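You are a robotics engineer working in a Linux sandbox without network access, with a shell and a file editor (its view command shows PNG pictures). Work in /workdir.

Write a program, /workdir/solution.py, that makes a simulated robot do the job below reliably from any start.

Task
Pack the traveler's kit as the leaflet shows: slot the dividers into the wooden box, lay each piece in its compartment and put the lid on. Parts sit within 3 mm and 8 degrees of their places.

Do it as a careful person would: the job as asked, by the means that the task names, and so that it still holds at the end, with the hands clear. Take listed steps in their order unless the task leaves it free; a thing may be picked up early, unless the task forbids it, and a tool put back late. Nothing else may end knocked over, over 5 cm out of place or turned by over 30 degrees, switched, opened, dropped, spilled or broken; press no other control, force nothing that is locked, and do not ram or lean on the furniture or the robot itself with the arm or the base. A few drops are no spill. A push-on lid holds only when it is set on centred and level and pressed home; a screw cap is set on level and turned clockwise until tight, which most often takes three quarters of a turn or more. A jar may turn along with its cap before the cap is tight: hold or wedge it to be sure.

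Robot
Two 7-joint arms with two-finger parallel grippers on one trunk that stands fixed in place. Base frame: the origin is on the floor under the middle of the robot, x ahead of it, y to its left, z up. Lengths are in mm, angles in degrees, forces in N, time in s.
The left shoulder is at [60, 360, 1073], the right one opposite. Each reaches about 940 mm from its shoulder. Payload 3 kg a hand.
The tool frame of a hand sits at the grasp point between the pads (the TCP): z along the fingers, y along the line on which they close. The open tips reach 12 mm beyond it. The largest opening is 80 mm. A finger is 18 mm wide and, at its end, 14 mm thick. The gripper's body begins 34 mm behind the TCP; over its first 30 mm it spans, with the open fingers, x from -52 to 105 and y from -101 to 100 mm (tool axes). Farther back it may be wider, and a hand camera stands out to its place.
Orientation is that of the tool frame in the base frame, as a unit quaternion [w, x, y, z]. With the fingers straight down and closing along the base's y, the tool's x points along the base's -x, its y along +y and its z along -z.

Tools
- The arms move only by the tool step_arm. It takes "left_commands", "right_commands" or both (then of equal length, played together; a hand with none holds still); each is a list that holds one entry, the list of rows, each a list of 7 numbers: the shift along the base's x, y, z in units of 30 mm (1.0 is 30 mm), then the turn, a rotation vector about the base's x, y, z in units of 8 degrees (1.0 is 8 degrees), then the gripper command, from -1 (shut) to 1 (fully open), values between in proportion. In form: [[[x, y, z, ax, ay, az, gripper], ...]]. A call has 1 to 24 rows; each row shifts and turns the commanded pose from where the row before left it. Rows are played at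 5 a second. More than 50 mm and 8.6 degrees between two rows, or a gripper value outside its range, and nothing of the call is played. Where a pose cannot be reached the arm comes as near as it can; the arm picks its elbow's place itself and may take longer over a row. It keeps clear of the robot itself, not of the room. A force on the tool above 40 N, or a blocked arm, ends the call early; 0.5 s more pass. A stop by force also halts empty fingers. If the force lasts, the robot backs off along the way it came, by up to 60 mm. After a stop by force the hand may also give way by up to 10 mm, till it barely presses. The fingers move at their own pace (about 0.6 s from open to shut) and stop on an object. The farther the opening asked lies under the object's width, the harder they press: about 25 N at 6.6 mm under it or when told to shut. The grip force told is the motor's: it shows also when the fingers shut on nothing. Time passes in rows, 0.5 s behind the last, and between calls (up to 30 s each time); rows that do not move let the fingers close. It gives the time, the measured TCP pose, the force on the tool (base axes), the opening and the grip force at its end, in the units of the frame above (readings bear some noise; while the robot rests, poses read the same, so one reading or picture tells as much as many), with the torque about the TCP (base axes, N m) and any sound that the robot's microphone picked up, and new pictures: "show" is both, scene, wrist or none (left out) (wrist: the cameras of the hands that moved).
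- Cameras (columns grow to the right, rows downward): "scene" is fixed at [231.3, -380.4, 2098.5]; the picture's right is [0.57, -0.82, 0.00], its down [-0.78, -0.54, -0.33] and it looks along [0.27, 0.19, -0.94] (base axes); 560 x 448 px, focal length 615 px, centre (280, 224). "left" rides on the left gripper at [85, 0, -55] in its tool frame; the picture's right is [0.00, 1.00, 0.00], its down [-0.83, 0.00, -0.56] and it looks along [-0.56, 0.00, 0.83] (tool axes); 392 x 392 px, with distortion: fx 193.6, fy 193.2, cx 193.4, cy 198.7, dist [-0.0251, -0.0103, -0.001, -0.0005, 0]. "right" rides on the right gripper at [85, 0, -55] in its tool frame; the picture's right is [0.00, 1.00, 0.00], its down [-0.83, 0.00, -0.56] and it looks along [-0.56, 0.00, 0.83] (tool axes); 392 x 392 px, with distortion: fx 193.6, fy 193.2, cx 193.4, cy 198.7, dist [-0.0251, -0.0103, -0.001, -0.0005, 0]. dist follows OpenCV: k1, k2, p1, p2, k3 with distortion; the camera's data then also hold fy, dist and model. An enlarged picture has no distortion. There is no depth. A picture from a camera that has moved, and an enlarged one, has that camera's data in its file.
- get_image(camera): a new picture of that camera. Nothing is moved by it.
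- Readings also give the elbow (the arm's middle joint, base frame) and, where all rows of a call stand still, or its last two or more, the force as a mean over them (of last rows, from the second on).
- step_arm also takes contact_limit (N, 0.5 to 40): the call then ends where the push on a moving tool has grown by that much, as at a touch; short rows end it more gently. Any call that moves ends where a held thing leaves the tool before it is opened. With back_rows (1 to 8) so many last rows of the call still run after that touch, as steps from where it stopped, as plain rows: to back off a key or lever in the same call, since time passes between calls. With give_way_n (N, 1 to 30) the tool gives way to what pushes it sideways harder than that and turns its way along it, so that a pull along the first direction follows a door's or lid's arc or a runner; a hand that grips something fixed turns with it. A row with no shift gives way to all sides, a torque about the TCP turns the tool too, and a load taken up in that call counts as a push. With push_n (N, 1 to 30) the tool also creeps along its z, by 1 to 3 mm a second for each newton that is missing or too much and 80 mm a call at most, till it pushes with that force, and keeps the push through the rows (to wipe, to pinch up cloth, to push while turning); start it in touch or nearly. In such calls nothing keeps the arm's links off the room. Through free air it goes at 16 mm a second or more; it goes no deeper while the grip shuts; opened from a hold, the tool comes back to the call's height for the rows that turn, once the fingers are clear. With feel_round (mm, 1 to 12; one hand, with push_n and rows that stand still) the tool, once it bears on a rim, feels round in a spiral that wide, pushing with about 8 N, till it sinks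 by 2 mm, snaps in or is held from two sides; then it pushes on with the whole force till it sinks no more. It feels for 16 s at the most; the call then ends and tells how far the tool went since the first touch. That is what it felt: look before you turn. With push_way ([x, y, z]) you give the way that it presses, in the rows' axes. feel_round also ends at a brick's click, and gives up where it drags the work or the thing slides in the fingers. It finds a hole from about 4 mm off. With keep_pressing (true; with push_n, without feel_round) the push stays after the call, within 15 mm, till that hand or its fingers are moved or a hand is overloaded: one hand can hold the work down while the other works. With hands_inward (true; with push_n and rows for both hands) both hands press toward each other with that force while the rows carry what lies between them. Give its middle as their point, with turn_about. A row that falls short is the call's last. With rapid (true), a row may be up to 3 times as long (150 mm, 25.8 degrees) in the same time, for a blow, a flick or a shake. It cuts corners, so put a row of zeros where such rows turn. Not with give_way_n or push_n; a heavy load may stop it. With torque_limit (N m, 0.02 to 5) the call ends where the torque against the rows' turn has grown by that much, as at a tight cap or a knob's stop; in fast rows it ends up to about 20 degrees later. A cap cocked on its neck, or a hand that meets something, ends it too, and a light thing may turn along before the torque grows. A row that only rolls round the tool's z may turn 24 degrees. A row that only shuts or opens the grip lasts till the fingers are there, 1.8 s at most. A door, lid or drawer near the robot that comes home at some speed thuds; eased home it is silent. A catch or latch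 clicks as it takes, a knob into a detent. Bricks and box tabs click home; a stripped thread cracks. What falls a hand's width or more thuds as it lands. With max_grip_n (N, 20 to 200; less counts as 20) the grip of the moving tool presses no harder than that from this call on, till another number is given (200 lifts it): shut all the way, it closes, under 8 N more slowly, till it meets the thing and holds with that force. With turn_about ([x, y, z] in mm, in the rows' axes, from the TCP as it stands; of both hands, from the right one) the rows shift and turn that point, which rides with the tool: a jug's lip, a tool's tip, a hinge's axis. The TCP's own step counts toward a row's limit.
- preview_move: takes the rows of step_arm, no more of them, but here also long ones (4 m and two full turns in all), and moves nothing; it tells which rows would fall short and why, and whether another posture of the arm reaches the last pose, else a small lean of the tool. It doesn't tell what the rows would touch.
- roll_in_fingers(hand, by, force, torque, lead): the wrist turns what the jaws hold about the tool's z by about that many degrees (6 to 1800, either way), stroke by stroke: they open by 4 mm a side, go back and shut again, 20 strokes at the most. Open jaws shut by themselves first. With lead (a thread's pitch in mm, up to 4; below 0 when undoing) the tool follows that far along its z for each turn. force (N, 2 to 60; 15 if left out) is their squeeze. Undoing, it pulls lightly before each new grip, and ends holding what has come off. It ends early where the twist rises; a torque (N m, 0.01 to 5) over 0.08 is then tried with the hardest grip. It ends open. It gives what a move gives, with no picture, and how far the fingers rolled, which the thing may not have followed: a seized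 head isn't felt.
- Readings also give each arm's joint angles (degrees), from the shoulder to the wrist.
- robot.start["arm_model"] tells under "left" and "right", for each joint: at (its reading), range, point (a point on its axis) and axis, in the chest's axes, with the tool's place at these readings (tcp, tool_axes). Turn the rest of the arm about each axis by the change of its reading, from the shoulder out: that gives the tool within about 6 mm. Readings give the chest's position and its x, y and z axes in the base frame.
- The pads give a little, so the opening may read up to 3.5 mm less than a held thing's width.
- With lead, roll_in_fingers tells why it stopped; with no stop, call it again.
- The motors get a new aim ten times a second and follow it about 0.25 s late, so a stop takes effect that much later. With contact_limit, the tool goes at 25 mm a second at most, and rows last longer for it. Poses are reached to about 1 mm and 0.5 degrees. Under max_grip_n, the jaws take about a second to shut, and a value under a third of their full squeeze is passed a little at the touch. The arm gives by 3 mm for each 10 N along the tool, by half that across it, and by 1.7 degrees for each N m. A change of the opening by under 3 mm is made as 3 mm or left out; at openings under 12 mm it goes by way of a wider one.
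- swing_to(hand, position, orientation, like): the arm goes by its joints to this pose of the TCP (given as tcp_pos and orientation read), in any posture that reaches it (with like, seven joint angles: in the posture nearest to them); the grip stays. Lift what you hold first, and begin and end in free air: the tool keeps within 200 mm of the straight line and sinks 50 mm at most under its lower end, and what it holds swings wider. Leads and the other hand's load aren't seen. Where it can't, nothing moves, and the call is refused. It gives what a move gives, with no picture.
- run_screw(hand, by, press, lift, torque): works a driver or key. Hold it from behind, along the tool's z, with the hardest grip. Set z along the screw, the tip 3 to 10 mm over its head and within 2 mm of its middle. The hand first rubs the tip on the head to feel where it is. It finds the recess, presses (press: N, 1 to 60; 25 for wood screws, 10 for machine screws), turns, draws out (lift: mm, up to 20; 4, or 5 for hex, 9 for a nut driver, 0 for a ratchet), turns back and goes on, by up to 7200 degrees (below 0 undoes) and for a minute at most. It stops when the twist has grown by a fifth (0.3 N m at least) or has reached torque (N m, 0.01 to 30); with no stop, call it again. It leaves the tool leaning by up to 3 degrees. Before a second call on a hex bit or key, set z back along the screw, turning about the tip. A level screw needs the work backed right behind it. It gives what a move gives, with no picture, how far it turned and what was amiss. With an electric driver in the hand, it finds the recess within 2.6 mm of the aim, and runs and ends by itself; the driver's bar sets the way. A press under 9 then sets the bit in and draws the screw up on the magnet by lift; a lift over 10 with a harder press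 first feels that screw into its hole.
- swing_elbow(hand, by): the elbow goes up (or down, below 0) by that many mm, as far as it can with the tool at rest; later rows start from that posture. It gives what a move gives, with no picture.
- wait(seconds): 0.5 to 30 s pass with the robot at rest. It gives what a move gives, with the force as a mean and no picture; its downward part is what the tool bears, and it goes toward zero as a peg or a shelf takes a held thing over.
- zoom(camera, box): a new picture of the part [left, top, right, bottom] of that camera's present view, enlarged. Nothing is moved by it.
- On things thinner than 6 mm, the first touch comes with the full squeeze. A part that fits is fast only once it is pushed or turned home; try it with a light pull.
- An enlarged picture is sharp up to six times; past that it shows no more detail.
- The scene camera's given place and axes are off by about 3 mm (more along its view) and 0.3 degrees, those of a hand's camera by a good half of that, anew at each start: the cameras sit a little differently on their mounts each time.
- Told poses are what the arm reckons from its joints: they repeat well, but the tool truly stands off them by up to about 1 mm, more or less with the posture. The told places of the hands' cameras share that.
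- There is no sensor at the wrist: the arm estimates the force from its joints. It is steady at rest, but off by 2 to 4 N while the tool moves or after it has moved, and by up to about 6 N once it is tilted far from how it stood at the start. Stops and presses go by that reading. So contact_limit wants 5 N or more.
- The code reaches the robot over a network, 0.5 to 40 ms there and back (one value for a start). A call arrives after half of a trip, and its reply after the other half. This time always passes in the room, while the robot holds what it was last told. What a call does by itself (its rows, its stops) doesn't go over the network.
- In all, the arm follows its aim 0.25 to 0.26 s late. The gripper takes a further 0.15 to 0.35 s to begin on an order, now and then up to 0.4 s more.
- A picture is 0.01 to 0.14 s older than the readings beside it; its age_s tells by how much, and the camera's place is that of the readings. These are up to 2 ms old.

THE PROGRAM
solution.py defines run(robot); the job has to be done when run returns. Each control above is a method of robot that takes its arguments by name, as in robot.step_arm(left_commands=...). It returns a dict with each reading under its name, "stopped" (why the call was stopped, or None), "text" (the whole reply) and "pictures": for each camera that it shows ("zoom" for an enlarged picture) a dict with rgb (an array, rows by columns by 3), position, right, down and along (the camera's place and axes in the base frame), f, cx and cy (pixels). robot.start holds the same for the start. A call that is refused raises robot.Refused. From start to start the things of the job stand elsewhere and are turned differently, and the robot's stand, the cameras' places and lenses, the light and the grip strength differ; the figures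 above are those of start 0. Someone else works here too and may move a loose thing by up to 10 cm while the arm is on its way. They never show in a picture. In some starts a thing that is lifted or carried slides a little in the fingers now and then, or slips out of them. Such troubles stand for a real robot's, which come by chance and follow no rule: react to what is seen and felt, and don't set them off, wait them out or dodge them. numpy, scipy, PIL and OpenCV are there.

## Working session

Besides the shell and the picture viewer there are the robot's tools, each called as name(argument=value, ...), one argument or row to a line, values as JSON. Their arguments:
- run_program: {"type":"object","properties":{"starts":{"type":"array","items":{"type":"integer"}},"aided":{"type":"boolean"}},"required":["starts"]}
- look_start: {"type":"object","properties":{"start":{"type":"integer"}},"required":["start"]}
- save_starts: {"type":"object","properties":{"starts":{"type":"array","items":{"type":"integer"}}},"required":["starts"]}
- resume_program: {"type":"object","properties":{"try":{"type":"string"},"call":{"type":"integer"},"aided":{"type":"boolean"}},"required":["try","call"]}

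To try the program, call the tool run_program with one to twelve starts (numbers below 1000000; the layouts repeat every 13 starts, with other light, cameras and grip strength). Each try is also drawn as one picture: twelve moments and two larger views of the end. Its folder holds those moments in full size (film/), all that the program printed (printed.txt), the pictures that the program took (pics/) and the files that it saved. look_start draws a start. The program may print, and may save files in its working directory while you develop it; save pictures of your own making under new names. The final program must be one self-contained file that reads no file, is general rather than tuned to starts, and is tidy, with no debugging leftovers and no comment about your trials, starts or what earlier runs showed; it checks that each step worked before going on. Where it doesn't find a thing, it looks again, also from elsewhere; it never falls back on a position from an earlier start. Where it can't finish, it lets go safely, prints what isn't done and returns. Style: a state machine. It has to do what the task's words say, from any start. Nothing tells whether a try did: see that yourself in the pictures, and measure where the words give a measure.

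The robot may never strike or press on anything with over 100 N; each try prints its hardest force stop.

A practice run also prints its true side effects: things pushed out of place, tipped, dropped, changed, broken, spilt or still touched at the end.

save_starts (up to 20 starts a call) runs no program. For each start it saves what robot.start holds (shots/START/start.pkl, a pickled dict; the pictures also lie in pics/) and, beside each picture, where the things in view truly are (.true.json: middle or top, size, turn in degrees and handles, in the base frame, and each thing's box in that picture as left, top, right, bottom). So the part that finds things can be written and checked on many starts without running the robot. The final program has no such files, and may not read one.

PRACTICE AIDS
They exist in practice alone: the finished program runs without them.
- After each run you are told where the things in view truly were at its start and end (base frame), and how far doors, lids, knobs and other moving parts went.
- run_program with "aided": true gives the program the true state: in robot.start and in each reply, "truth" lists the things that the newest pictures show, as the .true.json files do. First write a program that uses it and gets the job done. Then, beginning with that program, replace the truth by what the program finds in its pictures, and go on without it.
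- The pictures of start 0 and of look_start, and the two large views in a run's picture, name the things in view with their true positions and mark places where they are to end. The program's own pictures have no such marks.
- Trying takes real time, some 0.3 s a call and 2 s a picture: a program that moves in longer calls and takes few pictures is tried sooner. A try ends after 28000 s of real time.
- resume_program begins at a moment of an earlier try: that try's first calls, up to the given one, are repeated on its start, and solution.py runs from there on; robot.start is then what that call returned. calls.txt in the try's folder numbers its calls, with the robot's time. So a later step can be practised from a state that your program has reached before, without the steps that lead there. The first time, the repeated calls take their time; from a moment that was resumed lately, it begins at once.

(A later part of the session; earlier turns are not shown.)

```bash
cd /workdir && cat dev/p3.py
```

```text
# --------------------------------------------------------------------------------- planning

SHOULDERS = {"left": np.array([60.0, 360.0, 1073.0]), "right": np.array([60.0, -360.0, 1073.0])}
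UPPER_ARM, FOREARM, ELBOW_CRANK = 326.5, 392.5, 12.1
WRIST_OFFSET, HAND_LENGTH = 88.0, 207.0
WRIST_MIDDLE, WRIST_RANGE = {"left": 45.0, "right": -45.0}, 164.0
FINGERS_DOWN = np.diag([-1.0, 1.0, -1.0])
TIP, PAD = 12.0, 5.0
WALL_GAP = 20.0  # between the table and the wall on its right
EASY_LEAN = 18.0  # close in, a stronger lean straightens the wrist, which then rolls freely

HOLDS = {  # how far the fingertips reach down from a thing's top, and how far over its place it is let go
    "bee tin": (9, 10), "tree tin": (9, 10), "teal tape": (7, 6), "red tape": (8, 1),
    "stamp box": (6, 9), "pink tickets": (6, 9), "manila tags": (6, 12), "key": (7, 5),
    **{name: (11, 0) for name in DIVIDERS},
}


def upright(x, y, z, yaw):
    pose = frame((x, y, z), yaw)
    pose[:3, :3] = pose[:3, :3] @ FINGERS_DOWN
    return pose


def tool_poses(tips, yaws, tilts=0.0):
    """Poses with the pads over the tips and their lowest edge at that height; tilt is about the closing line."""
    yaws, tilts, _ = np.broadcast_arrays(np.atleast_1d(yaws), tilts, np.atleast_2d(tips)[:, 0])
    tools = np.tile(np.eye(4), (len(yaws), 1, 1))
    turns = Rotation.from_euler("ZY", np.column_stack([yaws, -tilts]), degrees=True)
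    tools[:, :3, :3] = turns.as_matrix() @ FINGERS_DOWN
    tools[:, :3, 3] = tips - PAD * tools[:, :3, 2] * [1, 1, 0]
    tools[:, 2, 3] += -TIP * tools[:, 2, 2] + 9 * np.abs(tools[:, 2, 0])
    return tools


def twist_of(tools):
    """How far the tools are turned about the vertical, whatever their lean."""
    return np.degrees(np.arctan2(-tools[..., 1, 0] - tools[..., 0, 1], tools[..., 1, 1] - tools[..., 0, 0]))


def swing_of(tool):
    """The tool's lean as a level rotation vector."""
    return unit(np.cross(tool[:3, 2], UP)) * lean_of(tool)


def eased(tool, lean):
    """The pose set more upright, so that it leans by no more than that."""
    tool = tool.copy()
    tool[:3, :3] = rotation_matrix(-unit(swing_of(tool)) * max(lean_of(tool) - lean, 0)) @ tool[:3, :3]
    return tool


def winding(hand, tools):
    """About how far the last joint is turned from the middle of its range."""
    return wrap(bearing(hand, tools[..., :3, 3]) - twist_of(tools) - WRIST_MIDDLE[hand])


def wrist_of(hand, tools):
    """The wrist, with the elbow up: its centre, its turn from the middle of its range, its roll and its bend."""
    axis = tools[..., :3, 2]
    flange = tools[..., :3, 3] - HAND_LENGTH * axis - SHOULDERS[hand]
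    forearm = unit(flange * [1, 1, 0])
    for share in (1, 0.6, 0.6, 0.6, 0):
        out = unit(forearm - (forearm * axis).sum(-1, keepdims=True) * axis)
        centre = flange - WRIST_OFFSET * out
        far = np.linalg.norm(centre, axis=-1, keepdims=True)
        droop = np.arccos(np.clip((far ** 2 + FOREARM ** 2 - UPPER_ARM ** 2) / (2 * far * FOREARM), -1, 1))
        slope = np.arcsin(centre[..., 2:] / far) - droop - np.radians(ELBOW_CRANK)
        ahead = unit(centre * [1, 1, 0])
        forearm = forearm + share * (ahead * np.cos(slope) + UP * np.sin(slope) - forearm)
    turn = np.degrees(np.arctan2((out * tools[..., :3, 1]).sum(-1), -(out * tools[..., :3, 0]).sum(-1)))
    roll = np.degrees(np.arccos(np.clip((np.cross(axis, out) * np.cross(ahead, UP)).sum(-1), -1, 1)))
    bend = np.degrees(np.arctan2((forearm * out).sum(-1), (forearm * axis).sum(-1)))
    return centre + SHOULDERS[hand], wrap(turn - WRIST_MIDDLE[hand]), roll, bend


def strain(hand, tools, spare=0.0):
    """How hard the poses are for the arm: 0 where they are easy, infinite where they are out of its range."""
    centre, turn, roll, bend = wrist_of(hand, tools)
    slack = UPPER_ARM + FOREARM - np.linalg.norm(centre - SHOULDERS[hand], axis=-1)
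    play = np.where(np.abs(winding(hand, tools)) < 170, WRIST_RANGE - np.abs(turn), 0)
    cost = np.maximum(1 - slack / 15, 0) + np.maximum(1 - play / 60, 0) + np.maximum(1 - bend / 15, 0) + roll / 100
    return np.where((slack > 1 + spare) & (play > 10 + spare + roll / 3) & (roll < 50), cost, np.inf)


def hand_points(opening):
    """Points on the surface of the hand, in the tool frame."""
    def shell(x, y, z):
        points = grid(span(*x, 6), span(*y, 6), span(*z, 6))
        return points[np.isin(points[:, 0], x) | np.isin(points[:, 1], y) | (points[:, 2] == z[1])]

    finger = grid(span(-9, 9, 4.5), span(0, 1, 0.34), span(-34, TIP, 4))
    finger[:, 1] = opening / 2 + finger[:, 1] * (14.3 + 0.6 * np.maximum(-3.7 - finger[:, 2], 0))
    link = [at_height(disc(96), z) for z in (-110, -150, -210)]
    return np.vstack([finger, finger * [1, -1, 1], shell((-22, 22), (-101, 101), (-76, -34)),
                      shell((-52, -22), (-16, 16), (-80, -44)), shell((22, 108), (-22, 22), (-80, -45)),
                      grid([-30, 30], [-98, 98], [-90, -110]), grid([-25, 25], [-95], [-110, -150]), *link])


def clear(relief, hand, tools, opening, stride=1):
    """Which poses keep the hand and the wrist above the relief; with a stride it is only a quick first check."""
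    def above(points):
        return (points[..., 2] > relief[cells_of(points)]).all(-1)

    points = hand_points(opening)[::stride] @ tools[:, :3, :3].transpose(0, 2, 1) + tools[:, None, :3, 3]
    centre, _, _, bend = wrist_of(hand, tools)
    radii = np.where(bend[:, None] < 11, (62, 170, 62), 62)  # a straight wrist may roll far out to the side
    return above(points) & above(centre[:, None] + radii[:, None] * unit(grid([-1, 0, 1], [-1, 0, 1], [-1, 0])))


@dataclass
class Move:
    """One way to move a thing: where the tool takes it and where it leaves it."""
    hand: str
    take: np.ndarray
    leave: np.ndarray
    opening: float
    cost: float


class World:
    """Where the things were last seen, and what the arms can do with them from there."""

    def __init__(self, poses, borders):
        self.poses = poses
        points = cell_points(TABLE)
        past = {side: apply(inverse(pose), points)[:, 0].reshape(SHAPE) for side, pose in borders.items()}
        self.inset = -np.max(list(past.values()), axis=0)
        self.wall = borders["right"][1, 3] - WALL_GAP
        leaflet = np.clip(1.5 * (past["far"] + 4), 0, 300)
        self.room = np.float32(TABLE + 1 + leaflet + 999 * (past["right"] > WALL_GAP - 5))

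    def having(self, **poses):
        """A copy in which some things stand elsewhere, or with None are gone."""
        other = copy.copy(self)
        other.poses = {name: pose for name, pose in {**self.poses, **poses}.items() if pose is not None}
        return other

    def without(self, *names):
        return self.having(**dict.fromkeys(names))

    def place(self, name):
        return self.poses["box"] @ PLACES[name]

    def relief(self, margin):
        """For each cell, the height that the hand has to keep above."""
        solids = []
        for name, pose in self.poses.items():
            for x, y, length, width, bottom, top in KINDS[name].blocks:
                grown = length + 2 * margin, width + 2 * margin
                outline = disc(grown[0]) if KINDS[name].round else oblong(*grown, x, y)
                corners = apply(pose, np.vstack([at_height(outline, bottom), at_height(outline, top)]))
                solids.append((corners[:, 2].max() + 2, cv2.convexHull(np.float32(corners[:, :2]))[:, 0]))
        relief = np.zeros(SHAPE, np.float32)
        for top, outline in sorted(solids, key=lambda solid: solid[0]):
            paint(relief, outline, top)
        return np.maximum(relief, self.room)

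    def effort(self, hand, tools, opening, spare=0.0):
        """The strain of the poses, raised where the hand passes close to something and infinite where it hits."""
        cost = strain(hand, tools, spare)
        hard, soft = self.relief(2.5 + spare / 2), self.relief(7)
        for relief, stride, penalty in ((hard, 23, np.inf), (hard, 1, np.inf), (soft, 1, 0.7)):
            open_ones = np.flatnonzero(np.isfinite(cost))
            cost[open_ones[~clear(relief, hand, tools[open_ones], opening, stride)]] += penalty
        return cost

    def passable(self, tools, start, goal, opening):
        """From which of the poses the right hand can go along with a thing, all the way from start to goal."""
        stops = between(start, goal, int(np.linalg.norm((goal - start)[:3, 3]) / 8) + 3) @ inverse(start)
        on_way = (stops @ tools[:, None]).reshape(-1, 4, 4)
        return clear(self.relief(2.5), "right", on_way, opening).reshape(-1, len(stops)).all(1)

    def packing(self, name, spare=(0.0, 0.0)):
        """The best way to take a thing straight to its place in the box, or None; spare is for each end of it."""
        holds, opening = packing_holds(name)
        takes = np.vstack([self.poses[name] @ frame(yaw=yaw) @ holds for yaw in own_turns(name)])
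        leaves = np.tile(self.place(name) @ holds, (len(takes) // len(holds), 1, 1))
        under = [LIES_ON[name]] if name in LIES_ON and inside(self.poses["box"], self.poses[name]) else []
        ground = self.poses[name][2, 3] + max(KINDS[name].size[2] - 6.5, 0) if under else TABLE
        takes[:, 2, 3] += np.maximum(ground + 1.2 - lowest_tip(takes), 0)
        moves = []
        for hand in hands_for(name):
            cost = self.without(*self.poses).effort(hand, leaves, opening, spare[1]) + np.abs(takes[:, 2, 0]) * 5
            if name == "lid":  # best not turned end for end, and held so that the camera sees past its long side
                cost += 3 * (np.abs(wrap(twist_of(leaves) - twist_of(takes))) > 90)
                cost += 2 * (leaves[:, :3, 1] @ self.place(name)[:3, 1]) ** 2
            open_ones = np.isfinite(cost)
            cost[open_ones] += self.without(name, *under).effort(hand, takes[open_ones], opening, spare[0])
            best = cost.argmin()
            moves += [Move(hand, takes[best], leaves[best], opening, cost[best])] * bool(np.isfinite(cost[best]))
        return min(moves, key=lambda move: move.cost, default=None)

    def fetching(self, name, spare=0.0):
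        """The ways to take a piece off the table, however awkward, as (cost, tool, opening, twist), best first.

        twist is how far the closing jaws will turn the piece.
        """
        kind, pose, ways = KINDS[name], self.poses[name], []
        length, width, height = kind.size
        if kind.round:
            sides = [(np.arange(0, 360, 10), 0, length + 10, (-5, 0, 5))]
        elif name == "key":
            sides = [(np.array([0, 180]), 0, 22, (-8, 0, 8))]
        else:
            sides = [(turn + np.array([0, 180]), twist,
                      across / np.cos(np.radians(twist)) + 18 * np.tan(np.radians(abs(twist))) + 10,
                      span(-along / 2 + 11, along / 2 - 11, 12) if twist == 0 else (-5, 0, 5))
                     for turn, along, across in ((0, length, width), (90, width, length))
                     for twist in (0, -12, 12, -24, 24, -36, 36)]
        others = self.without(name)
        relief = others.relief(2.5)
        for turns, twist, opening, offsets in sides:
            if opening > 80:
                continue
            turn, tilt, offset, depth = grid(turns + twist, np.arange(-45, 46, 3), offsets, (0, 4)).T
            tip = max(pose[2, 3] + height - 13, TABLE + 2.5) if name != "key" else max(pose[2, 3] - 2, TABLE + 1.2)
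            tips = at_height(pose[:2, 3] + offset[:, None] * heading(yaw_of(pose) + turn)[:, :2], tip)
            tips[:, 2] += depth * (name != "key")
            tools = tool_poses(tips, yaw_of(pose) + turn, tilt)
            cost = np.abs(tilt) / 12 + np.abs(offset) / (6 if kind.round else 20) + depth / 8 + abs(twist) / 12
            cost += strain("right", tools, spare)
            chosen = cheapest(cost, len(cost))
            chosen = chosen[clear(relief, "right", tools[chosen], opening, 23)][:500]
            cost = cost[chosen] + others.effort("right", tools[chosen], opening, spare)
            ways += [(c, tool, opening, twist) for c, tool in zip(cost, tools[chosen]) if np.isfinite(c)]
        return sorted(ways, key=lambda way: way[0])

    def staging(self, name, later=None):
        """A way to move a piece to a free spot from which it can be packed, or None.

        later is the box's pose to come, whose way there has to stay free.
        """
        ways = self.fetching(name)
        if not ways:
            return None
        cost, take, opening, twist = ways[0]
        squared = self.poses[name] @ frame(yaw=twist)
        leave = eased(take, max(EASY_LEAN, lean_of(take) - 24))  # the piece then comes down edge first
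        lowest = min(corners_of(name, leave @ inverse(take) @ squared)[:, 2].min(), lowest_tip(leave) - 1.5)
        grasp = inverse(frame((*squared[:2, 3], lowest), yaw_of(squared))) @ leave
        others = self.without(name)
        then = others if later is None else others.having(box=later)
        free = np.uint8((others.relief(0) < TABLE + 2) & (self.inset > 0))
        for pose in [] if later is None else between(self.poses["box"], later):
            paint(free, footprint("box", pose), 0)
        room = cv2.distanceTransform(free, cv2.DIST_L2, 5)[::5, ::5].ravel() * CELL - KINDS[name].size[0] / 2
        spots = cell_points(TABLE).reshape(*SHAPE, 3)[::5, ::5].reshape(-1, 3)
        far = np.linalg.norm(spots[:, :2] - SHOULDERS["right"][:2], axis=1)
        merit = np.minimum(room, 45) - 0.05 * np.linalg.norm(spots - self.poses[name][:3, 3], axis=1)
        merit[(room < 14) | (far > 785) | (far < 570 + 7 * lean_of(leave)) | (spots[:, 1] > 0)] = -np.inf
        for _ in range(90):
            spot = spots[merit.argmax()]
            if not np.isfinite(merit.max()):
                break
            merit[np.linalg.norm(spots - spot, axis=1) < 20] = -np.inf
            turns = np.array([0, -15, 15, -30, 30] + ([] if lean_of(take) > 10 else [-60, 60, -90, 90, -135, 135]))
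            turns = turns + bearing("right", spot) - bearing("right", take[:3, 3])
            poses = np.array([frame(spot, yaw_of(squared) + turn) for turn in turns])
            leaves = poses @ grasp
            costs = others.effort("right", leaves, opening, 3) + np.arange(len(turns)) * 0.05
            for i in np.argsort(costs)[:4]:
                if np.isfinite(costs[i]) and then.having(**{name: poses[i]}).packing(name, (5, 0)):
                    return Move("right", take, leaves[i], opening, cost + costs[i])
        return None

    def dragging(self, name, goals, finger=0):
        """The best way to draw a piece by its top, with the fingertips, to one of the goals, or None.

        With finger 1 or -1 only that one presses on it, and the hand stays off to the side.
        """
        pose = self.poses[name]
        astride = name == LIES_ON["key"] and inside(self.poses["box"], self.poses.get("key", frame()))
        others = self.without(name, *["key"] * astride)
        opening = 60 if finger else 20 if astride or "tin" in name else 14
        tips = finger * (opening / 2 + np.array([0, 14])) if finger else (-21, 21)
        ways = (0, -45, -90, -135) if pose[1, 3] < self.wall + 70 else (0,)  # outwards, or round towards the wall
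        yaws, tilts, ways, leads = grid(np.arange(0, 360, 180 if astride else 15), np.arange(0, 41, 5), ways, (0, 4, 8)).T
        takes = tool_poses((0, 0, 0), yaw_of(pose) + yaws)
        outwards = tilts[:, None] * heading(bearing("right", pose[:3, 3]) + ways - 90)
        takes[:, :3, :3] = rotation_matrix(outwards) @ takes[:, :3, :3]
        corners = grid([-9, 9], tips, [TIP]) @ takes[:, :3, :3].transpose(0, 2, 1)
        lowest = corners[..., 2:] < corners[..., 2:].min(1, keepdims=True) + 1
        takes[:, :3, 3] = apply(pose, (0, 0, KINDS[name].size[2])) - (corners * lowest).sum(1) / lowest.sum(1)
        takes[:, :3, 3] += leads[:, None] * unit((goals[0] - pose)[:3, 3] * (1, 1, 0))  # towards the open
        cost = tilts / 12 + leads / 4 + others.effort("right", takes, opening)
        takes, cost = takes[np.isfinite(cost)], cost[np.isfinite(cost)]
        for goal in goals if len(takes) else ():
            halfway, leaves = (at @ inverse(pose) @ takes for at in between(pose, goal, 3)[1:])
            total = cost + sum(others.effort("right", tools, opening) for tools in (halfway, leaves)) / 2
            total[np.abs(winding("right", takes) - winding("right", leaves)) > 190] = np.inf
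            chosen = cheapest(total, 30)
            for best in chosen[others.passable(takes[chosen], pose, goal, opening)]:
                return Move("right", takes[best], leaves[best], opening, total[best])
        return None

    def pulling(self, name):
        """A way to draw a piece that the jaws can't get round out into the open, or None."""
        pose = self.poses[name]
        taken = (self.without(name).relief(3) > TABLE + 2) | (self.inset < 0)
        room = cv2.distanceTransform(np.uint8(~taken), cv2.DIST_L2, 5) * CELL
        ranked, outline = [], apply(pose, rim(KINDS[name].outline(1), 0, 5)[:, :3])
        for length, way in grid((30, 45, 70, 100, 140), np.arange(0, 360, 10)):
            goal = shifted(pose, length * heading(way))
            ahead = outline + np.linspace(0, length, 8)[1:, None, None] * heading(way)
            far = reach_to(goal)
            if not taken[cells_of(ahead)].any() and far < max(reach_to(pose) - 15, 780):
                space = min(room[cells_of(goal[:2, 3])], 80) + min(goal[1, 3] - self.wall, 140)
                ranked.append((length / 3 + max(far - 780, 0) - space, length, goal))
        ranked.sort(key=lambda entry: entry[0])
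        goals = [goal for i, (_, length, goal) in enumerate(ranked) if sum(e[1] == length for e in ranked[:i]) < 3]
        moves = (self.dragging(name, goals, finger) for finger in (0, 1, -1) if goals)
        return next(filter(None, moves), None)

    def blocker(self, name):
        """A loose piece that has to go before this thing can be moved, or None."""
        box, place = self.poses["box"], self.poses[name][:3, 3]
        loose = [other for other in PIECES
                 if other != name and other in self.poses and not inside(box, self.poses[other])]
        loose.sort(key=lambda other: np.linalg.norm(self.poses[other][:3, 3] - place) + 200 * (other == "key"))
        for count in range(1, len(loose) + 1):
            then = self.without(*loose[:count])
            if then.packing(name) or name in PIECES and (then.staging if then.fetching(name) else then.pulling)(name):
                return next((other for other in loose[count - 1::-1] if self.fetching(other)), None)
        return None

    def sliding(self, goal):
        """The best way to pull the box by a wall to the goal, or None."""
        box = self.poses["box"]
        spots = [(x, 70.5 * side, 0) for x in (-80, -40, 0, 40, 80) for side in (-1, 1)]
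        spots += [(115.5 * side, y, 90) for y in (-35, 0, 35) for side in (-1, 1)]
        spots = np.vstack([spots, spots + np.array([0, 0, 180])])
        holds = tool_poses(at_height(spots[:, :2], RIM - 11), spots[:, 2])
        takes, leaves = box @ holds, goal @ holds
        pull = unit(leaves[:, :2, 3] - takes[:, :2, 3])
        arm = takes[:, :2, 3] - box[:2, 3]
        cost = np.abs(arm[:, 0] * pull[:, 1] - arm[:, 1] * pull[:, 0]) / 60 + np.linalg.norm(arm, axis=1) / 100
        cost += self.without("box").effort("right", takes, 24) + self.without("box").effort("right", leaves, 24)
        cost[np.abs(winding("right", takes) - winding("right", leaves)) > 120] = np.inf
        best = cost.argmin()
        return Move("right", takes[best], leaves[best], 24, cost[best]) if np.isfinite(cost[best]) else None

    def peephole(self, hand, over, held):
        """A pose of the hand, near the one over the box, from which its camera sees the box past the held lid."""
        box, edges = self.poses["box"], rim(KINDS["box"].outline(), RIM, 4)
        points, tangents = apply(box, edges[:, :3]), edges[:, 3:6] @ box[:3, :3].T

        def merit(tool):
            corners = corners_of("lid", tool @ held)
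            grazes = (corners[:, 2] < self.room[cells_of(corners)] + 15).any()
            if grazes or np.isinf(self.effort(hand, tool[None], KNOB, 3)):
                return -1
            rays = points - apply(tool, CAMERA_PLACE)  # an edge tells most where it is near and seen from above
            sharpness = 100 * unit(rays)[:, 2] / np.linalg.norm(np.cross(tangents, rays), axis=1)
            seen = in_sight(tool, points, [(tool @ held, KINDS["lid"].blocks)])
            return min(*((seen * sharpness ** 2) @ np.abs(edges[:, 3:5])), 2)

        ways = grid((110, 150), bearing(hand, over[:3, 3]) + np.array([180, 150, 210, 120, 240, 90, 270]))
        return max((shifted(over, length * heading(way)) for length, way in ways), key=merit)

    def serves(self, names, spare=0.0):
        """Whether, with the box where it is, each of these things can be got to its place."""
        return (all(self.packing(name, (spare, spare)) for name in names if name not in PIECES)
                and not self.hindered(names, spare))

    def hindered(self, names, spare=0.0):
        """The pieces among these that can't be taken or can't be laid in, whatever other pieces are cleared away."""
        def able(name):
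            laying = strain("right", self.place(name) @ packing_holds(name)[0], spare).min()
            alone = self.without(*(other for other in PIECES if other != name))
            return np.isfinite(laying) and (alone.packing(name) or alone.fetching(name) or alone.pulling(name))
        return [name for name in names if name in PIECES and not able(name)]

    def box_goal(self, names):
        """Where to pull the box so that it serves these things, with the pieces to clear away first, or None."""
        box = self.poses["box"]
        steps = grid(np.arange(-152, 81, 8), np.arange(-140, 141, 10), np.arange(-45, 46, 5))
        goals = np.tile(box, (len(steps), 1, 1))
        goals[:, :3, :3] = Rotation.from_euler("z", steps[:, 2], degrees=True).as_matrix() @ box[:3, :3]
        goals[:, :2, 3] += steps[:, :2]
        way = np.linalg.norm(steps[:, :2], axis=1)
        cost = way / 100 + np.abs(steps[:, 2]) / 50 + 0.5 * (way > 47) + 0.5 * (np.abs(steps[:, 2]) > 27)
        for name in names:
            holds = packing_holds(name)[0]
            starts = np.array([self.poses[name] @ frame(yaw=yaw) @ holds for yaw in own_turns(name)])
            open_ones = np.flatnonzero(np.isfinite(cost))
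            least = np.full(len(open_ones), np.inf)
            for hand in hands_for(name):
                for hold in holds[np.isfinite(strain(hand, starts)).any(0) | (name in PIECES)]:
                    leaves = goals[open_ones] @ (PLACES[name] @ hold)
                    least = np.minimum(least, strain(hand, leaves, 5) + 5 * abs(hold[2, 0]))
            cost[open_ones] += least * (0.5 if name == "lid" else 0.15)
        steps, goals, cost = (array[np.isfinite(cost)] for array in (steps, goals, cost))
        corners = goals[:, None, :3, :3] @ at_height(KINDS["box"].outline(), 0)[..., None]
        cost[self.inset[cells_of(corners[..., 0] + goals[:, None, :3, 3])].min(1) < 12] = np.inf
        in_way = {name: swept(box, steps, name, pose) for name, pose in self.poses.items()
                  if name != "box" and not inside(box, pose)}
        for name, hit in in_way.items():
            cost[hit] += 1.5 if name in PIECES and name != "key" and self.fetching(name) else np.inf
        for _ in range(60):
            if not len(cost) or not np.isfinite(cost.min()):
                break
            best = cost.argmin()
            cleared = [name for name, hit in in_way.items() if hit[best]]
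            then = self.having(box=goals[best], **dict.fromkeys(cleared))
            rest = [name for name in names if name not in cleared]
            if all(then.packing(name, (3, 3)) for name in rest if name not in PIECES):
                stuck = then.hindered(rest, 3)
                movable = "key" not in stuck and all(self.fetching(name) for name in stuck)
                if movable and self.without(*cleared).sliding(goals[best]):
                    return goals[best], cleared + stuck
            cost[(np.abs(steps - steps[best]) < (9, 11, 6)).all(1)] = np.inf
        return None


def cheapest(costs, count):
    """The indices of so many of the finite costs at most, the lowest first."""
    return np.argsort(costs)[:min(np.isfinite(costs).sum(), count)]


def bearing(hand, points):
    way = points - SHOULDERS[hand]
    return np.degrees(np.arctan2(way[..., 1], way[..., 0]))


def reach_to(pose):
    return float(np.linalg.norm(pose[:2, 3] - SHOULDERS["right"][:2]))


def lowest_tip(tools):
    return tools[..., 2, 3] + TIP * tools[..., 2, 2] - 9 * np.abs(tools[..., 2, 0])


def inside(box, pose):
    return bool((np.abs(apply(inverse(box), pose[:3, 3])[:2]) < (118, 73)).all())


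def between(start, end, count=6):
    turn = wrap(yaw_of(end) - yaw_of(start))
    return [frame(start[:3, 3] + share * (end[:3, 3] - start[:3, 3]), yaw_of(start) + share * turn)
            for share in np.linspace(0, 1, count)]


def swept(box, steps, name, pose):
    """For each step (x, y, turn) of the box, whether it comes too close to that thing on its way."""
    points = apply(pose, rim(KINDS[name].outline(), 0, 8)[:, :3])[:, :2] - box[:2, 3]
    points = np.vstack([points, footprint(name, pose)[:4] - box[:2, 3]])

    def gap(moved):
        way = heading(yaw_of(box) + moved[:, 2])
        x, y = (points - moved[:, None, :2]).transpose(2, 0, 1)
        along, across = x * way[:, :1] + y * way[:, 1:2], y * way[:, :1] - x * way[:, 1:2]
        return np.maximum(np.abs(along) - 118.5, np.abs(across) - 73.5).min(1)

    least = min(8.0, gap(np.zeros((1, 3)))[0] - 1.5)
    return np.any([gap(steps * share) < least for share in (0.15, 0.3, 0.5, 0.75, 1)], axis=0)


def hands_for(name):
    return ("left", "right") if name == "lid" else ("right",)


def own_turns(name):
    """The turns that leave a thing looking the same."""
    if "tape" in name:
        return np.arange(0, 360, 15)
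    return (0, 180) if "short" in name or name == "lid" else (0,)


def packing_holds(name):
    """The tool poses, in a thing's own frame, with which it can be set into the box, and the opening for them."""
    length, width, height = KINDS[name].size
    if name == "lid":
        yaws, tilts = grid(np.arange(0, 360, 10), (0, -8, -16, -22, -28, -34)).T
        return tool_poses((0, 0, KNOB_TOP - 16), yaws, tilts), KNOB + 16
    tip = height - HOLDS[name][0]
    if name in DIVIDERS:
        yaws, tilts = grid((0, 180), (0, -6, 6, -12, -18)).T
        return tool_poses(heading(yaws) * (86 - length / 2) + (0, 0, tip), yaws, tilts), 16
    if KINDS[name].round:
        return tool_poses((0, 0, tip), (45, 135, 225, 315)), length + 10
    return tool_poses((1 if name == "key" else 0, 0, tip), (0, 180)), 14 if name == "key" else width + 10
```

```bash
cd /workdir && cat dev/p4.py; sed -n 1,330p dev/p5.py
```

```text
# ----------------------------------------------------------------------------------- an arm

PICTURE = 392
ELBOW_LEAN = {"left": 0.0, "right": -8.0}
CARRY = TABLE + RIM + 24
TURN_STEP = 7.5
OUT_OF_REACH = "out of reach"


class Setback(Exception):
    """A step did not work; the job may still go on after a new look."""


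class Arm:
    """One arm with its gripper and its camera."""

    def __init__(self, robot, hand):
        self.robot, self.hand = robot, hand
        self.lens = robot.start["pictures"][hand]
        self.mount, self.calibrated = np.eye(4), False
        self.wall = -np.inf  # the y of the wall on the right, once it has been seen
        self.read(robot.start)
        self.aim, self.opening, self.aim_known, self.at_rest = self.pose, 80.0, True, True

    def read(self, reply):
        w, x, y, z = reply[f"{self.hand}_orientation"]
        self.pose = frame(reply[f"{self.hand}_tcp_pos"])
        self.pose[:3, :3] = Rotation.from_quat([x, y, z, w]).as_matrix()
        self.width = reply[f"{self.hand}_width"]
        self.joints = reply[f"{self.hand}_joint angles"]

    def heed(self, reply):
        """Takes in the reply to a move, and returns why the move ended early, if it did."""
        self.read(reply)
        self.at_rest = False
        reason = reply["stopped"] or (OUT_OF_REACH if OUT_OF_REACH in reply["text"] else None)
        if reason:
            self.aim, self.aim_known = self.pose, False
            if "left the tool" in reason:
                raise Setback("the held thing slipped out of the fingers")
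        return reason

    def play(self, poses, **options):
        """Leads the tool through the poses, and returns why it was stopped, if it was."""
        rows = []
        for a, b in zip([self.aim, *poses], poses):
            shift = b[:3, 3] - a[:3, 3]
            parts = int(np.linalg.norm(shift) / 49) + 1
            rows += [[*shift / 30 / parts, *turn_from(a, b) / 8 / parts, self.opening / 40 - 1]] * parts
        for first in range(0, len(rows), 24):
            commands = {f"{self.hand}_commands": [np.round(rows[first:first + 24], 5).tolist()]}
            stopped = self.heed(self.robot.step_arm(**commands, **options))
            if stopped:
                return stopped
        self.aim = poses[-1]
        return None

    def path(self, goal, step, turn):
        """Poses on the straight way to the goal that keep the last joint within its range."""
        start, hand = self.aim, self.hand
        twist = bearing(hand, goal[:3, 3]) - winding(hand, goal) - bearing(hand, start[:3, 3]) + winding(hand, start)
        first, last = swing_of(start), swing_of(goal)
        turned_back = rotation_matrix(-twist * UP) @ last
        carried = np.linalg.norm(turned_back - first) < np.linalg.norm(last - first) / 2  # keeps a load level
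        lean = (turned_back if carried else last) - first
        way = goal[:3, 3] - start[:3, 3]
        count = int(np.ceil(1.25 * max(np.linalg.norm(way) / step, np.hypot(twist, np.linalg.norm(lean)) / turn, 0.1)))
        shares = np.linspace(0, 1, count + 1)[1:]
        poses = []
        for share in shares - 0.25 * np.sin(2 * np.pi * shares) / (2 * np.pi):
            pose = upright(*start[:3, 3] + share * way, twist_of(start) + share * twist)
            swing = rotation_matrix(carried * share * twist * UP) @ (first + share * lean)
            pose[:3, :3] = rotation_matrix(swing) @ pose[:3, :3]
            poses.append(pose)
        return poses

    def in_bounds(self, tool):
        """The pose, drawn in till it lies well within reach and clear of the wall."""
        way = wrist_of(self.hand, tool)[0] - SHOULDERS[self.hand]
        excess = np.linalg.norm(way[:2]) - np.sqrt((UPPER_ARM + FOREARM - 6) ** 2 - way[2] ** 2)
        tool = shifted(tool, -max(excess, 0) * unit(way * [1, 1, 0]))
        return shifted(tool, (0, max(self.wall + 4 - apply(tool, hand_points(80))[:, 1].min(), 0), 0))

    def follow(self, poses):
        stopped = self.play(poses)
        miss = inverse(poses[-1]) @ self.pose
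        if stopped == OUT_OF_REACH and np.linalg.norm([*miss[:3, 3], *rotation_vector(miss[:3, :3])]) < 3:
            return
        if stopped:
            raise Setback(f"the {self.hand} arm was stopped: {stopped}")

    def move(self, goal, step=40.0, turn=TURN_STEP):
        """A move through free air, straight unless a turn on the way would swing the hand out of bounds."""
        poses = self.path(goal, step, turn)
        if np.linalg.norm(turn_from(self.aim, goal)) > 5:
            poses[:-1] = map(self.in_bounds, poses[:-1])
        self.follow(poses)
        if not self.aim_known:
            self.aim_known = True
            miss = self.pose[:3, 3] - self.aim[:3, 3]
            twist = turn_from(self.aim, self.pose)
            self.aim = shifted(self.aim, miss - miss.clip(-0.4, 0.4))
            self.aim[:3, :3] = rotation_matrix(twist - twist.clip(-0.3, 0.3)) @ self.aim[:3, :3]

    def touch(self, goal, force=8.0, step=4.0):
        """A slow straight move that ends where it meets something; returns how far short of the goal."""
        way = unit(goal[:3, 3] - self.aim[:3, 3])
        for _ in range(2):  # the force is only an estimate, so a touch counts once it is felt again
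            if not self.play(self.path(goal, step, 2.0), contact_limit=force):
                break
            self.aim = shifted(goal, way * ((self.pose[:3, 3] - goal[:3, 3]) @ way))
        return float((goal[:3, 3] - self.pose[:3, 3]) @ way)

    def press(self, goal, force):
        """Presses down with that force, and keeps it up on the way to the goal."""
        poses = [self.aim] * 5 + self.path(goal, 4.0, 3.0) + [goal] * 2
        self.play(poses, push_n=force, push_way=[0, 0, -1])
        self.aim, self.aim_known = self.pose, False

    def rise(self, by, step=20.0):
        self.move(shifted(self.aim, by * UP), step)

    def grip(self, opening, rows=1):
        self.opening = min(opening, 80.0)
        self.play([self.aim] * rows)
        return self.width

    def tuck_elbow(self):
        """Turning the tool swings the elbow out sideways; this brings it back, leaning a little off the wall."""
        change = ELBOW_LEAN[self.hand] - self.joints[2]
        if abs(change) > 9:
            x, y, z, w = Rotation.from_matrix(self.aim[:3, :3]).as_quat()
            like = self.joints + change * np.array([-0.8, 0, 1, 0, -0.8, 0, 0.4])
            try:
                stopped = self.heed(self.robot.swing_to(hand=self.hand, position=self.aim[:3, 3].tolist(),
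                                                        orientation=[w, x, y, z], like=like.tolist()))
            except self.robot.Refused:
                return
            if stopped:
                raise Setback(f"the {self.hand} arm was stopped: {stopped}")

    def travel(self, goal, step=40.0):
        """Goes up clear of everything, across and down to the goal; turns only well away from wall and leaflet."""
        start = self.aim
        level = max(aloft(start)[2, 3], aloft(goal)[2, 3], min(start[2, 3], goal[2, 3]))
        stops = [shifted(pose, max(level - pose[2, 3], 0) * UP) for pose in (start, goal)]
        if np.linalg.norm(turn_from(start, goal)) > 12:
            inner = [eased(pose, EASY_LEAN if self.hand == "right" else 90) for pose in stops]
            for pose in inner:
                pose[:2, 3] = min(pose[0, 3], 810), max(pose[1, 3], self.wall + 200)
            stops[1:1] = inner
        for stop in stops:
            if not np.allclose(stop, self.aim, atol=1e-3):
                poses = self.path(stop, step, TURN_STEP)
                for leg in np.array_split(poses, len(poses) // 14 + 1):
                    self.move(self.in_bounds(leg[-1]), step)
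                    self.tuck_elbow()
        if not np.allclose(goal, self.aim, atol=1e-3):
            self.move(goal, step)

    def look(self, points=None, margin=0.15):
        """A picture enlarged so that the points just fit in, or the whole view."""
        low, side = np.zeros(2), PICTURE
        if points is not None:
            local = (apply(inverse(self.pose), points) - CAMERA_PLACE) @ CAMERA_AXES.T
            pixels = self.lens["f"] * local[:, :2] / np.maximum(local[:, 2:], 1) + [self.lens["cx"], self.lens["cy"]]
            pixels = pixels.clip(0, PICTURE)
            side = int(np.clip(np.ptp(pixels, axis=0).max() * (1 + 2 * margin), PICTURE / 6, PICTURE))
            low = ((pixels.min(0) + pixels.max(0) - side) / 2).clip(0, PICTURE - side)
        return self.zoom(*low, side)

    def zoom(self, left, top, side):
        if not self.at_rest:  # a picture is a little older than the readings beside it
            self.heed(self.robot.wait(seconds=0.5))
            self.at_rest = True
        box = [int(left), int(top), int(left) + side, int(top) + side]
        picture = self.robot.zoom(camera=self.hand, box=box)["pictures"]["zoom"]
        return View(picture, self.pose, self.width, self.mount)


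def aloft(tool):
    """The pose raised, if need be, till the hand and what it may hold pass over the box."""
    lowest = min(apply(tool, hand_points(40))[:, 2].min() - 5, lowest_tip(tool) - 12)
    return shifted(tool, max(CARRY - lowest, 0) * UP)



# ---------------------------------------------------------------------------------- the job

PARK = {"left": (430, 430, 1050), "right": (480, -340, 1020)}
OUTLOOKS = [[(568, 37, 1085, 38), (673, -161, 1085, 18), (705, -382, 1085, -2)],
            [(560, 110, 1050, 25), (690, -40, 1050, 0), (720, -230, 1050, 10), (690, -380, 1050, -25)]]
SEARCH_ORDER = ["lid", "divider rest", "pink tickets", "stamp box", "teal tape", "red tape", "tree tin",
                "manila tags", "key rest", "bee tin"]
REST_SLOTS, REST_FLOOR, KEY_BED = (34, 0, -34), 4, 11
UNDER_RIM = 30.0
SEEN = 0.45
MOST_SETBACKS, MOST_ATTEMPTS = 25, 16


def sideways(name, off):
    """How far a divider's worse end lies beside its slot."""
    return abs(off[1, 3]) + abs(off[1, 0]) * KINDS[name].size[0] / 2


def seated(name, held):
    """A thing's pose in the tool frame once the pads have centred and squared it."""
    held = held.copy()
    if not KINDS[name].round and name != "lid":
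        held = held @ frame(yaw=-wrap(np.degrees(np.arctan2(held[1, 0], held[1, 1])), 90))
    held[1, 3] = 0
    return held


class Packer:
    """The job as a state machine: each state is a method that returns the next one."""

    def __init__(self, robot):
        self.left, self.right = Arm(robot, "left"), Arm(robot, "right")
        self.arms = {"left": self.left, "right": self.right}
        self.arm = self.left
        self.world = None
        self.todo, self.unchecked, self.passed = list(PLACES), [], set()
        self.arranged, self.box_goal, self.to_clear = False, None, []
        self.name = self.move = self.deliver = None  # the thing at hand, its move and the state that ends this
        self.held = self.first_sight = self.taken_at = None
        self.hitches = 0  # setbacks since the held thing was taken
        self.setbacks, self.attempts, self.corrections, self.doubts = Counter(), Counter(), Counter(), Counter()

    # ---- moving and looking

    def park(self):
        self.arm.travel(upright(*PARK[self.arm.hand], 0))

    def use(self, hand):
        if self.arm is not self.arms[hand]:
            self.park()
            self.arm = self.arms[hand]

    def vantage(self, point, height, beyond=45.0):
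        """An upright pose within reach and clear of the wall from which the camera sees the point from above."""
        shoulder, yaw = SHOULDERS[self.arm.hand], bearing(self.arm.hand, point)
        far = np.linalg.norm(point[:2] - shoulder[:2])
        radius = min(far + beyond, 770)
        x, y, _ = shoulder + radius * heading(yaw)
        y = max(y, self.world.wall + 130)
        return upright(x, y, TABLE + max(height, 1.4 * (far - radius + 85) - 55), yaw)

    def screens(self, name):
        """What may hide part of that thing: the box, the dividers and a piece that lies on it."""
        hiding = ["box", *DIVIDERS, *self.on_top(name)]
        return [(pose, KINDS[other].blocks) for other, pose in self.world.poses.items()
                if other != name and other in hiding]

    def masked(self, view):
        """The view, less what the hand holds."""
        if self.held is not None:
            view.screens.append((self.arm.pose @ self.held, KINDS[self.name].blocks))
        return view

    def require(self, name, quality, claim="where it was"):
        """Insists that a fit bears the claim out; each time it did not, a little less will do."""
        if quality < SEEN - 0.06 * min(self.doubts[name], 3):
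            self.doubts[name] += 1
            raise Setback(f"the {name} is not {claim}")

    def packed(self):
        return [name for name in PLACES if name not in self.todo]

    def on_top(self, name):
        return [top for top in self.packed() if LIES_ON.get(top) == name]

    def set_box(self, pose):
        self.world.poses["box"] = laid_on(TABLE, pose)
        self.world.poses.update({name: self.world.place(name) for name in self.packed()})

    def check_box(self, shift=6.0, turn=3.0, leniency=-0.1):
        """Measures the box anew; returns its pose as the camera sees it."""
        fittings = [name for name in self.packed() if name in DIVIDERS]
        view = self.masked(self.arm.look())
        pose, quality = fit([view], "box", self.world.poses["box"], shift, turn, 2, fittings=fittings)
        self.require("box", quality + leniency)
        self.set_box(pose)
        return pose

    def box_stands(self):
        """Whether the box still stands on the table, about where it did."""
        try:
            self.check_box()
        except Setback:
            return False
        return True

    def calibrate_on(self, name, pose):
        """Finds how the camera sits on its mount; returns the pictures and the thing's pose."""
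        spot = self.vantage(pose[:3, 3], 150, beyond=0)
        views = []
        for turn in (-50, 40, 130):
            self.arm.travel(upright(*spot[:2, 3], TABLE + 150, bearing(self.arm.hand, spot[:3, 3]) + turn))
            views.append(self.arm.look(corners_of(name, pose), 0.05))
        rough = [fit([view], name, pose, 14, 4, 6)[0] for view in views]
        pose = frame((*np.median([p[:2, 3] for p in rough], axis=0), pose[2, 3]), yaw_of(rough[1]))
        pose, mount, quality = calibrate(views, name, pose)
        if quality < 0.6:
            raise Setback(f"the {self.arm.hand} camera could not be checked on the {name}")
        self.arm.mount[:], self.arm.calibrated = mount, True
        return views, pose

    def find_borders(self, views):
        """Finds the table's wooden trim, in front and at the wall, and the foot of the leaflet."""
        wood, white = colour_map(views, "wood", TABLE), colour_map(views, "white", TABLE)
        near = border(wood, grid(span(500, 640, 2), [-150]), span(168, 192, 1), span(-250, 250, 10))
        right = border(wood, grid([720], span(-700, -440, 2)), [yaw_of(near) + 90], span(-130, 130, 5))
        far = border(white, grid(span(880, 1020, 2), span(-260, -60, 20)), span(-12, 12, 1), span(-170, 170, 5))
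        self.world = World({}, {"near": near, "right": right, "far": far})
        self.right.wall = self.world.wall

    def find_box(self, views, before):
        """The box's pose, the right way round; before is where it last stood, if that is known."""
        fittings = [name for name in self.packed() if name in DIVIDERS]
        box, _ = search(views, KINDS["box"], self.world.inset > 0)
        box, quality = fit(views, "box", box, 14, 6, 4, fittings=fittings if before is None else ())
        if quality < SEEN:
            raise Setback("the box was not found")
        box = laid_on(TABLE, box)
        if before is not None:
            return same_way(box, before)
        close, box = self.calibrate_on("box", box)
        return box @ frame(yaw=180 * (end_sign(close, "box", box, [(box, WALLS)]) < 0))

    def find_dividers(self, views, rest, names):
        """Which of these dividers stand in which slot of their rest."""
        best = (0, {})
        for turned in (rest, rest @ frame(yaw=90)):
            fits = {(name, slot): fit(views, name, turned @ frame((0, slot, REST_FLOOR)), 7, 3)
                    for name in names for slot in REST_SLOTS}
            for slots in itertools.permutations(REST_SLOTS, len(names)):
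                chosen = {name: fits[name, slot] for name, slot in zip(names, slots)}
                merit = sum(chosen[name][1] * (1 + rank / 100) for rank, name in enumerate(names))  # last ones first
                best = max(best, (merit, chosen), key=lambda entry: entry[0])
        return {name: pose for name, (pose, quality) in best[1].items() if quality > 0.3}

    def find_things(self, views, wanted, known):
        """Looks for each thing where it is known to have been, then all over the table."""
        poses, free = self.world.poses, np.uint8(self.world.inset > 0)
        paint(free, footprint("box", poses["box"], 8), 0)

        def confirm(name, guess, least):
            pose, quality = fit(views, name, guess, 6, 6 if KINDS[name].turn else 0)
            if quality > least:
                poses[name] = pose
                paint(free, footprint(name, pose, 10), 0)
            return quality > least

        names = [name for name in SEARCH_ORDER if name in wanted or "rest" in name]
        stayed = [name for name in names if name in known and confirm(name, laid_on(TABLE, known[name]), 0.55)]
        for name in [name for name in names if name not in stayed]:
            untried = free.copy()
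            for _ in range(3):
                guess, match = search(views, KINDS[name], untried > 0)
                if match < 0.3 or confirm(name, guess, 0.25):
                    break
                paint(untried, footprint(name, guess, 10), 0)
        dividers = [name for name in DIVIDERS if name in wanted]
        if dividers and "divider rest" in poses:
            poses.update(self.find_dividers(views, poses["divider rest"], dividers))
        if "key" in wanted and "key rest" in poses:  # too thin to be seen from afar; a close look comes later
            set_aside = "key" in known and known["key"][2, 3] < TABLE + 3 and self.name != "key"
            poses["key"] = known["key"] if set_aside else shifted(poses["key rest"], KEY_BED * UP)

    def find_stray(self, name, last):
        """Looks closely from two sides round where a thing was last; it may have fallen on top of others."""
        last, views = laid_on(TABLE, last), []
        area = apply(last, at_height(disc(max(KINDS[name].size[0], 160) + 80), 0))
        for side in (-45, 45):
            self.arm.travel(self.vantage(apply(last, (0, side, 0)), 190))
            views.append(self.arm.look(area, 0))
        ground = np.maximum(self.world.without(name).relief(0) - 2, TABLE)
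        pose, quality = rummage(views, name, last, ground, self.screens(name))
        if quality > SEEN:
            self.world.poses[name] = laid_on(TABLE, pose) if pose[2, 3] < TABLE + 3 and lean_of(pose) < 4 else pose

    def pinpoint(self, name, guess):
        """Looks closely at a thing, and wider if it lies well off the guess; returns its pose and fit."""
        screens = self.screens(name)
        view = self.arm.look(corners_of(name, guess), 0.25 if name in PIECES else 0.1)
        if name in DIVIDERS and inside(self.world.poses["box"], guess):  # the walls hide its ends
            return fit([view], name, guess, (0, 6), 8, screens=screens)
        first = best_of([identify([view], name, guess, 7, screens)], [view], name, screens)
        if name not in PIECES or first[1] > 0.8:
            return first
        view = self.arm.look(corners_of(name, guess), 0.6)
        nearby = paint(np.zeros(SHAPE, np.uint8), apply(guess, at_height(oblong(36, 36), 0)), 1)
        found = same_way(search([view], KINDS[name], nearby > 0, guess[2, 3])[0], guess)
        tries = [identify([view], name, start, 12, screens) for start in (guess, found)]
        second = best_of(tries, [view], name, screens)
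        return first if first[1] > second[1] else second

    def inspect(self, name):
        """Goes to where a thing was last seen and finds how it lies."""
        self.arm.travel(self.vantage(self.world.poses[name][:3, 3], 140 if name in PIECES else 170))
        pose, quality = self.pinpoint(name, self.world.poses[name])
        self.require(name, quality)
        self.world.poses[name] = pose

    def sight_held(self, guess):
        """A view of the held thing, and its pose in the tool frame as seen there."""
        arm, name = self.arm, self.name
        view = arm.look(corners_of(name, arm.pose @ guess), 0.2)
        seen, quality = fit_held([view], name, arm.pose, guess)
        self.require(name, quality + 0.1, "seen in the fingers")
        return view, seen

    def follow_piece(self):
        """Takes note if the held piece has slid. Its depth is seen with a steady error, so only a change counts."""
        first_view, first = self.first_sight
        view, seen = self.sight_held(first)
        slip = seen @ inverse(first)
        if "tin" in self.name:  # it only fits into its compartment as it was taken
            if self.doubts["seal"] < 3 and seal_moved(first_view, view, self.held):
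                self.doubts["seal"] += 1
                raise Setback(f"the {self.name} has moved in the fingers")
        elif np.linalg.norm(slip[:3, 3]) > 1.5 or abs(rotation_vector(slip[:3, :3])[1]) > 3:
            self.held = seated(self.name, slip @ self.held)

    def follow_divider(self):
        """Takes note where the held divider's end is, right under the camera; returns how far it has sunk."""
        arm, (length, _, height), sunk = self.arm, KINDS[self.name].size, 0.0
        end = np.array([np.sign(self.held[0, 0]) * length / 2, 0, height])
        for window in (16, 7):
            view = arm.look(apply(arm.pose @ self.held, end + grid([-window, window], [0], [0])), 0.2)
            seen, quality = fit_held([view], self.name, arm.pose, self.held)
            if quality > SEEN - 0.1:
                along, _, sunk = apply(seen, end) - apply(self.held, end)
                self.held = shifted(self.held, (along, 0, 0))
        return sunk

    def line_up(self):
        """Brings the held divider over its slots. False if it hangs so low that it keeps pushing the box along."""
        for _ in range(2):
            self.check_box(9)
            place = self.place_of_held()
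            off = inverse(place) @ self.arm.pose @ self.held
            self.held = self.held @ frame((-off[0, 3], 0, 0))  # lengthwise the walls have centred it
            if sideways(self.name, off) < 2.5:
                return True
            self.arm.move(self.tool_for(place, UNDER_RIM))
        return False

    def sight_place(self, name):
        """A packed thing's place as the camera sees it; that of a piece is told by the walls right round it."""
        box = self.check_box()
        if name in PIECES:
            view = self.arm.look(apply(box @ frame((*PLACES[name][:2, 3], RIM)), at_height(oblong(96, 80), 0)), 0.05)
            closer, quality = fit([view], "box", box, 3, 0, fittings=DIVIDERS)
            box = closer if quality > SEEN else box
        return box @ PLACES[name]

    def tool_for(self, place, height=0.0, turn=0.0):
        """The tool's pose with the held thing so high over its place, and turned."""
        return place @ frame((0, 0, height), turn) @ inverse(self.held)

    def place_of_held(self):
        """The held thing's place, the way round that was planned."""
        places = [self.world.place(self.name) @ frame(yaw=yaw) for yaw in own_turns(self.name)]
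        return min(places, key=lambda place: abs(wrap(yaw_of(place) - yaw_of(self.move.leave @ self.held))))

    def let_go(self, opening):
        self.world.poses[self.name], self.held = self.arm.pose @ self.held, None
        self.arm.grip(opening, 3)

    def set_down(self):
        """Returns the held thing to where it was taken."""
        arm = self.arm
        for aside in (0, 1.2, -1.2):
            spot = self.taken_at @ frame((0, aside, 0))
            self.arm.travel(shifted(spot, 20 * UP), 25)
            if arm.touch(spot, 8) < 4:
                break
        self.let_go(self.move.opening)

    def done_with(self, name):
        """Counts a thing as packed but not yet checked; before the lid goes on, all pieces are checked again."""
        self.todo.remove(name)
        self.unchecked.insert(0, name)
        if self.todo == ["lid"]:
            self.unchecked += [other for other in PIECES[::-1] if other not in (name, "teal tape")]
        self.set_box(self.world.poses["box"])

    def not_done(self, name):
        self.unchecked = []
        self.passed.discard(name)
        self.todo = [other for other in PLACES if other in self.todo or other == name]

    # ---- states

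    def begin(self):
        self.use("right")
        return self.survey

    def survey(self):
        """Finds the table's borders and all things that are not yet packed."""
        if self.held is None:
            self.use("right")
            self.arm.opening = 80
        name, known, views = self.name, self.world.poses if self.world else {}, []
        wanted = [other for other in self.todo if self.held is None or other != name]
        for outlooks in OUTLOOKS:
            for outlook in outlooks:
                self.arm.travel(upright(*outlook))
                views.append(self.masked(self.arm.zoom(78, 0, 230)))
            if not known:
                self.find_borders(views)
            box = self.find_box(views, known.get("box"))
            if not known:  # more exactly, now that the camera's mount is known
```

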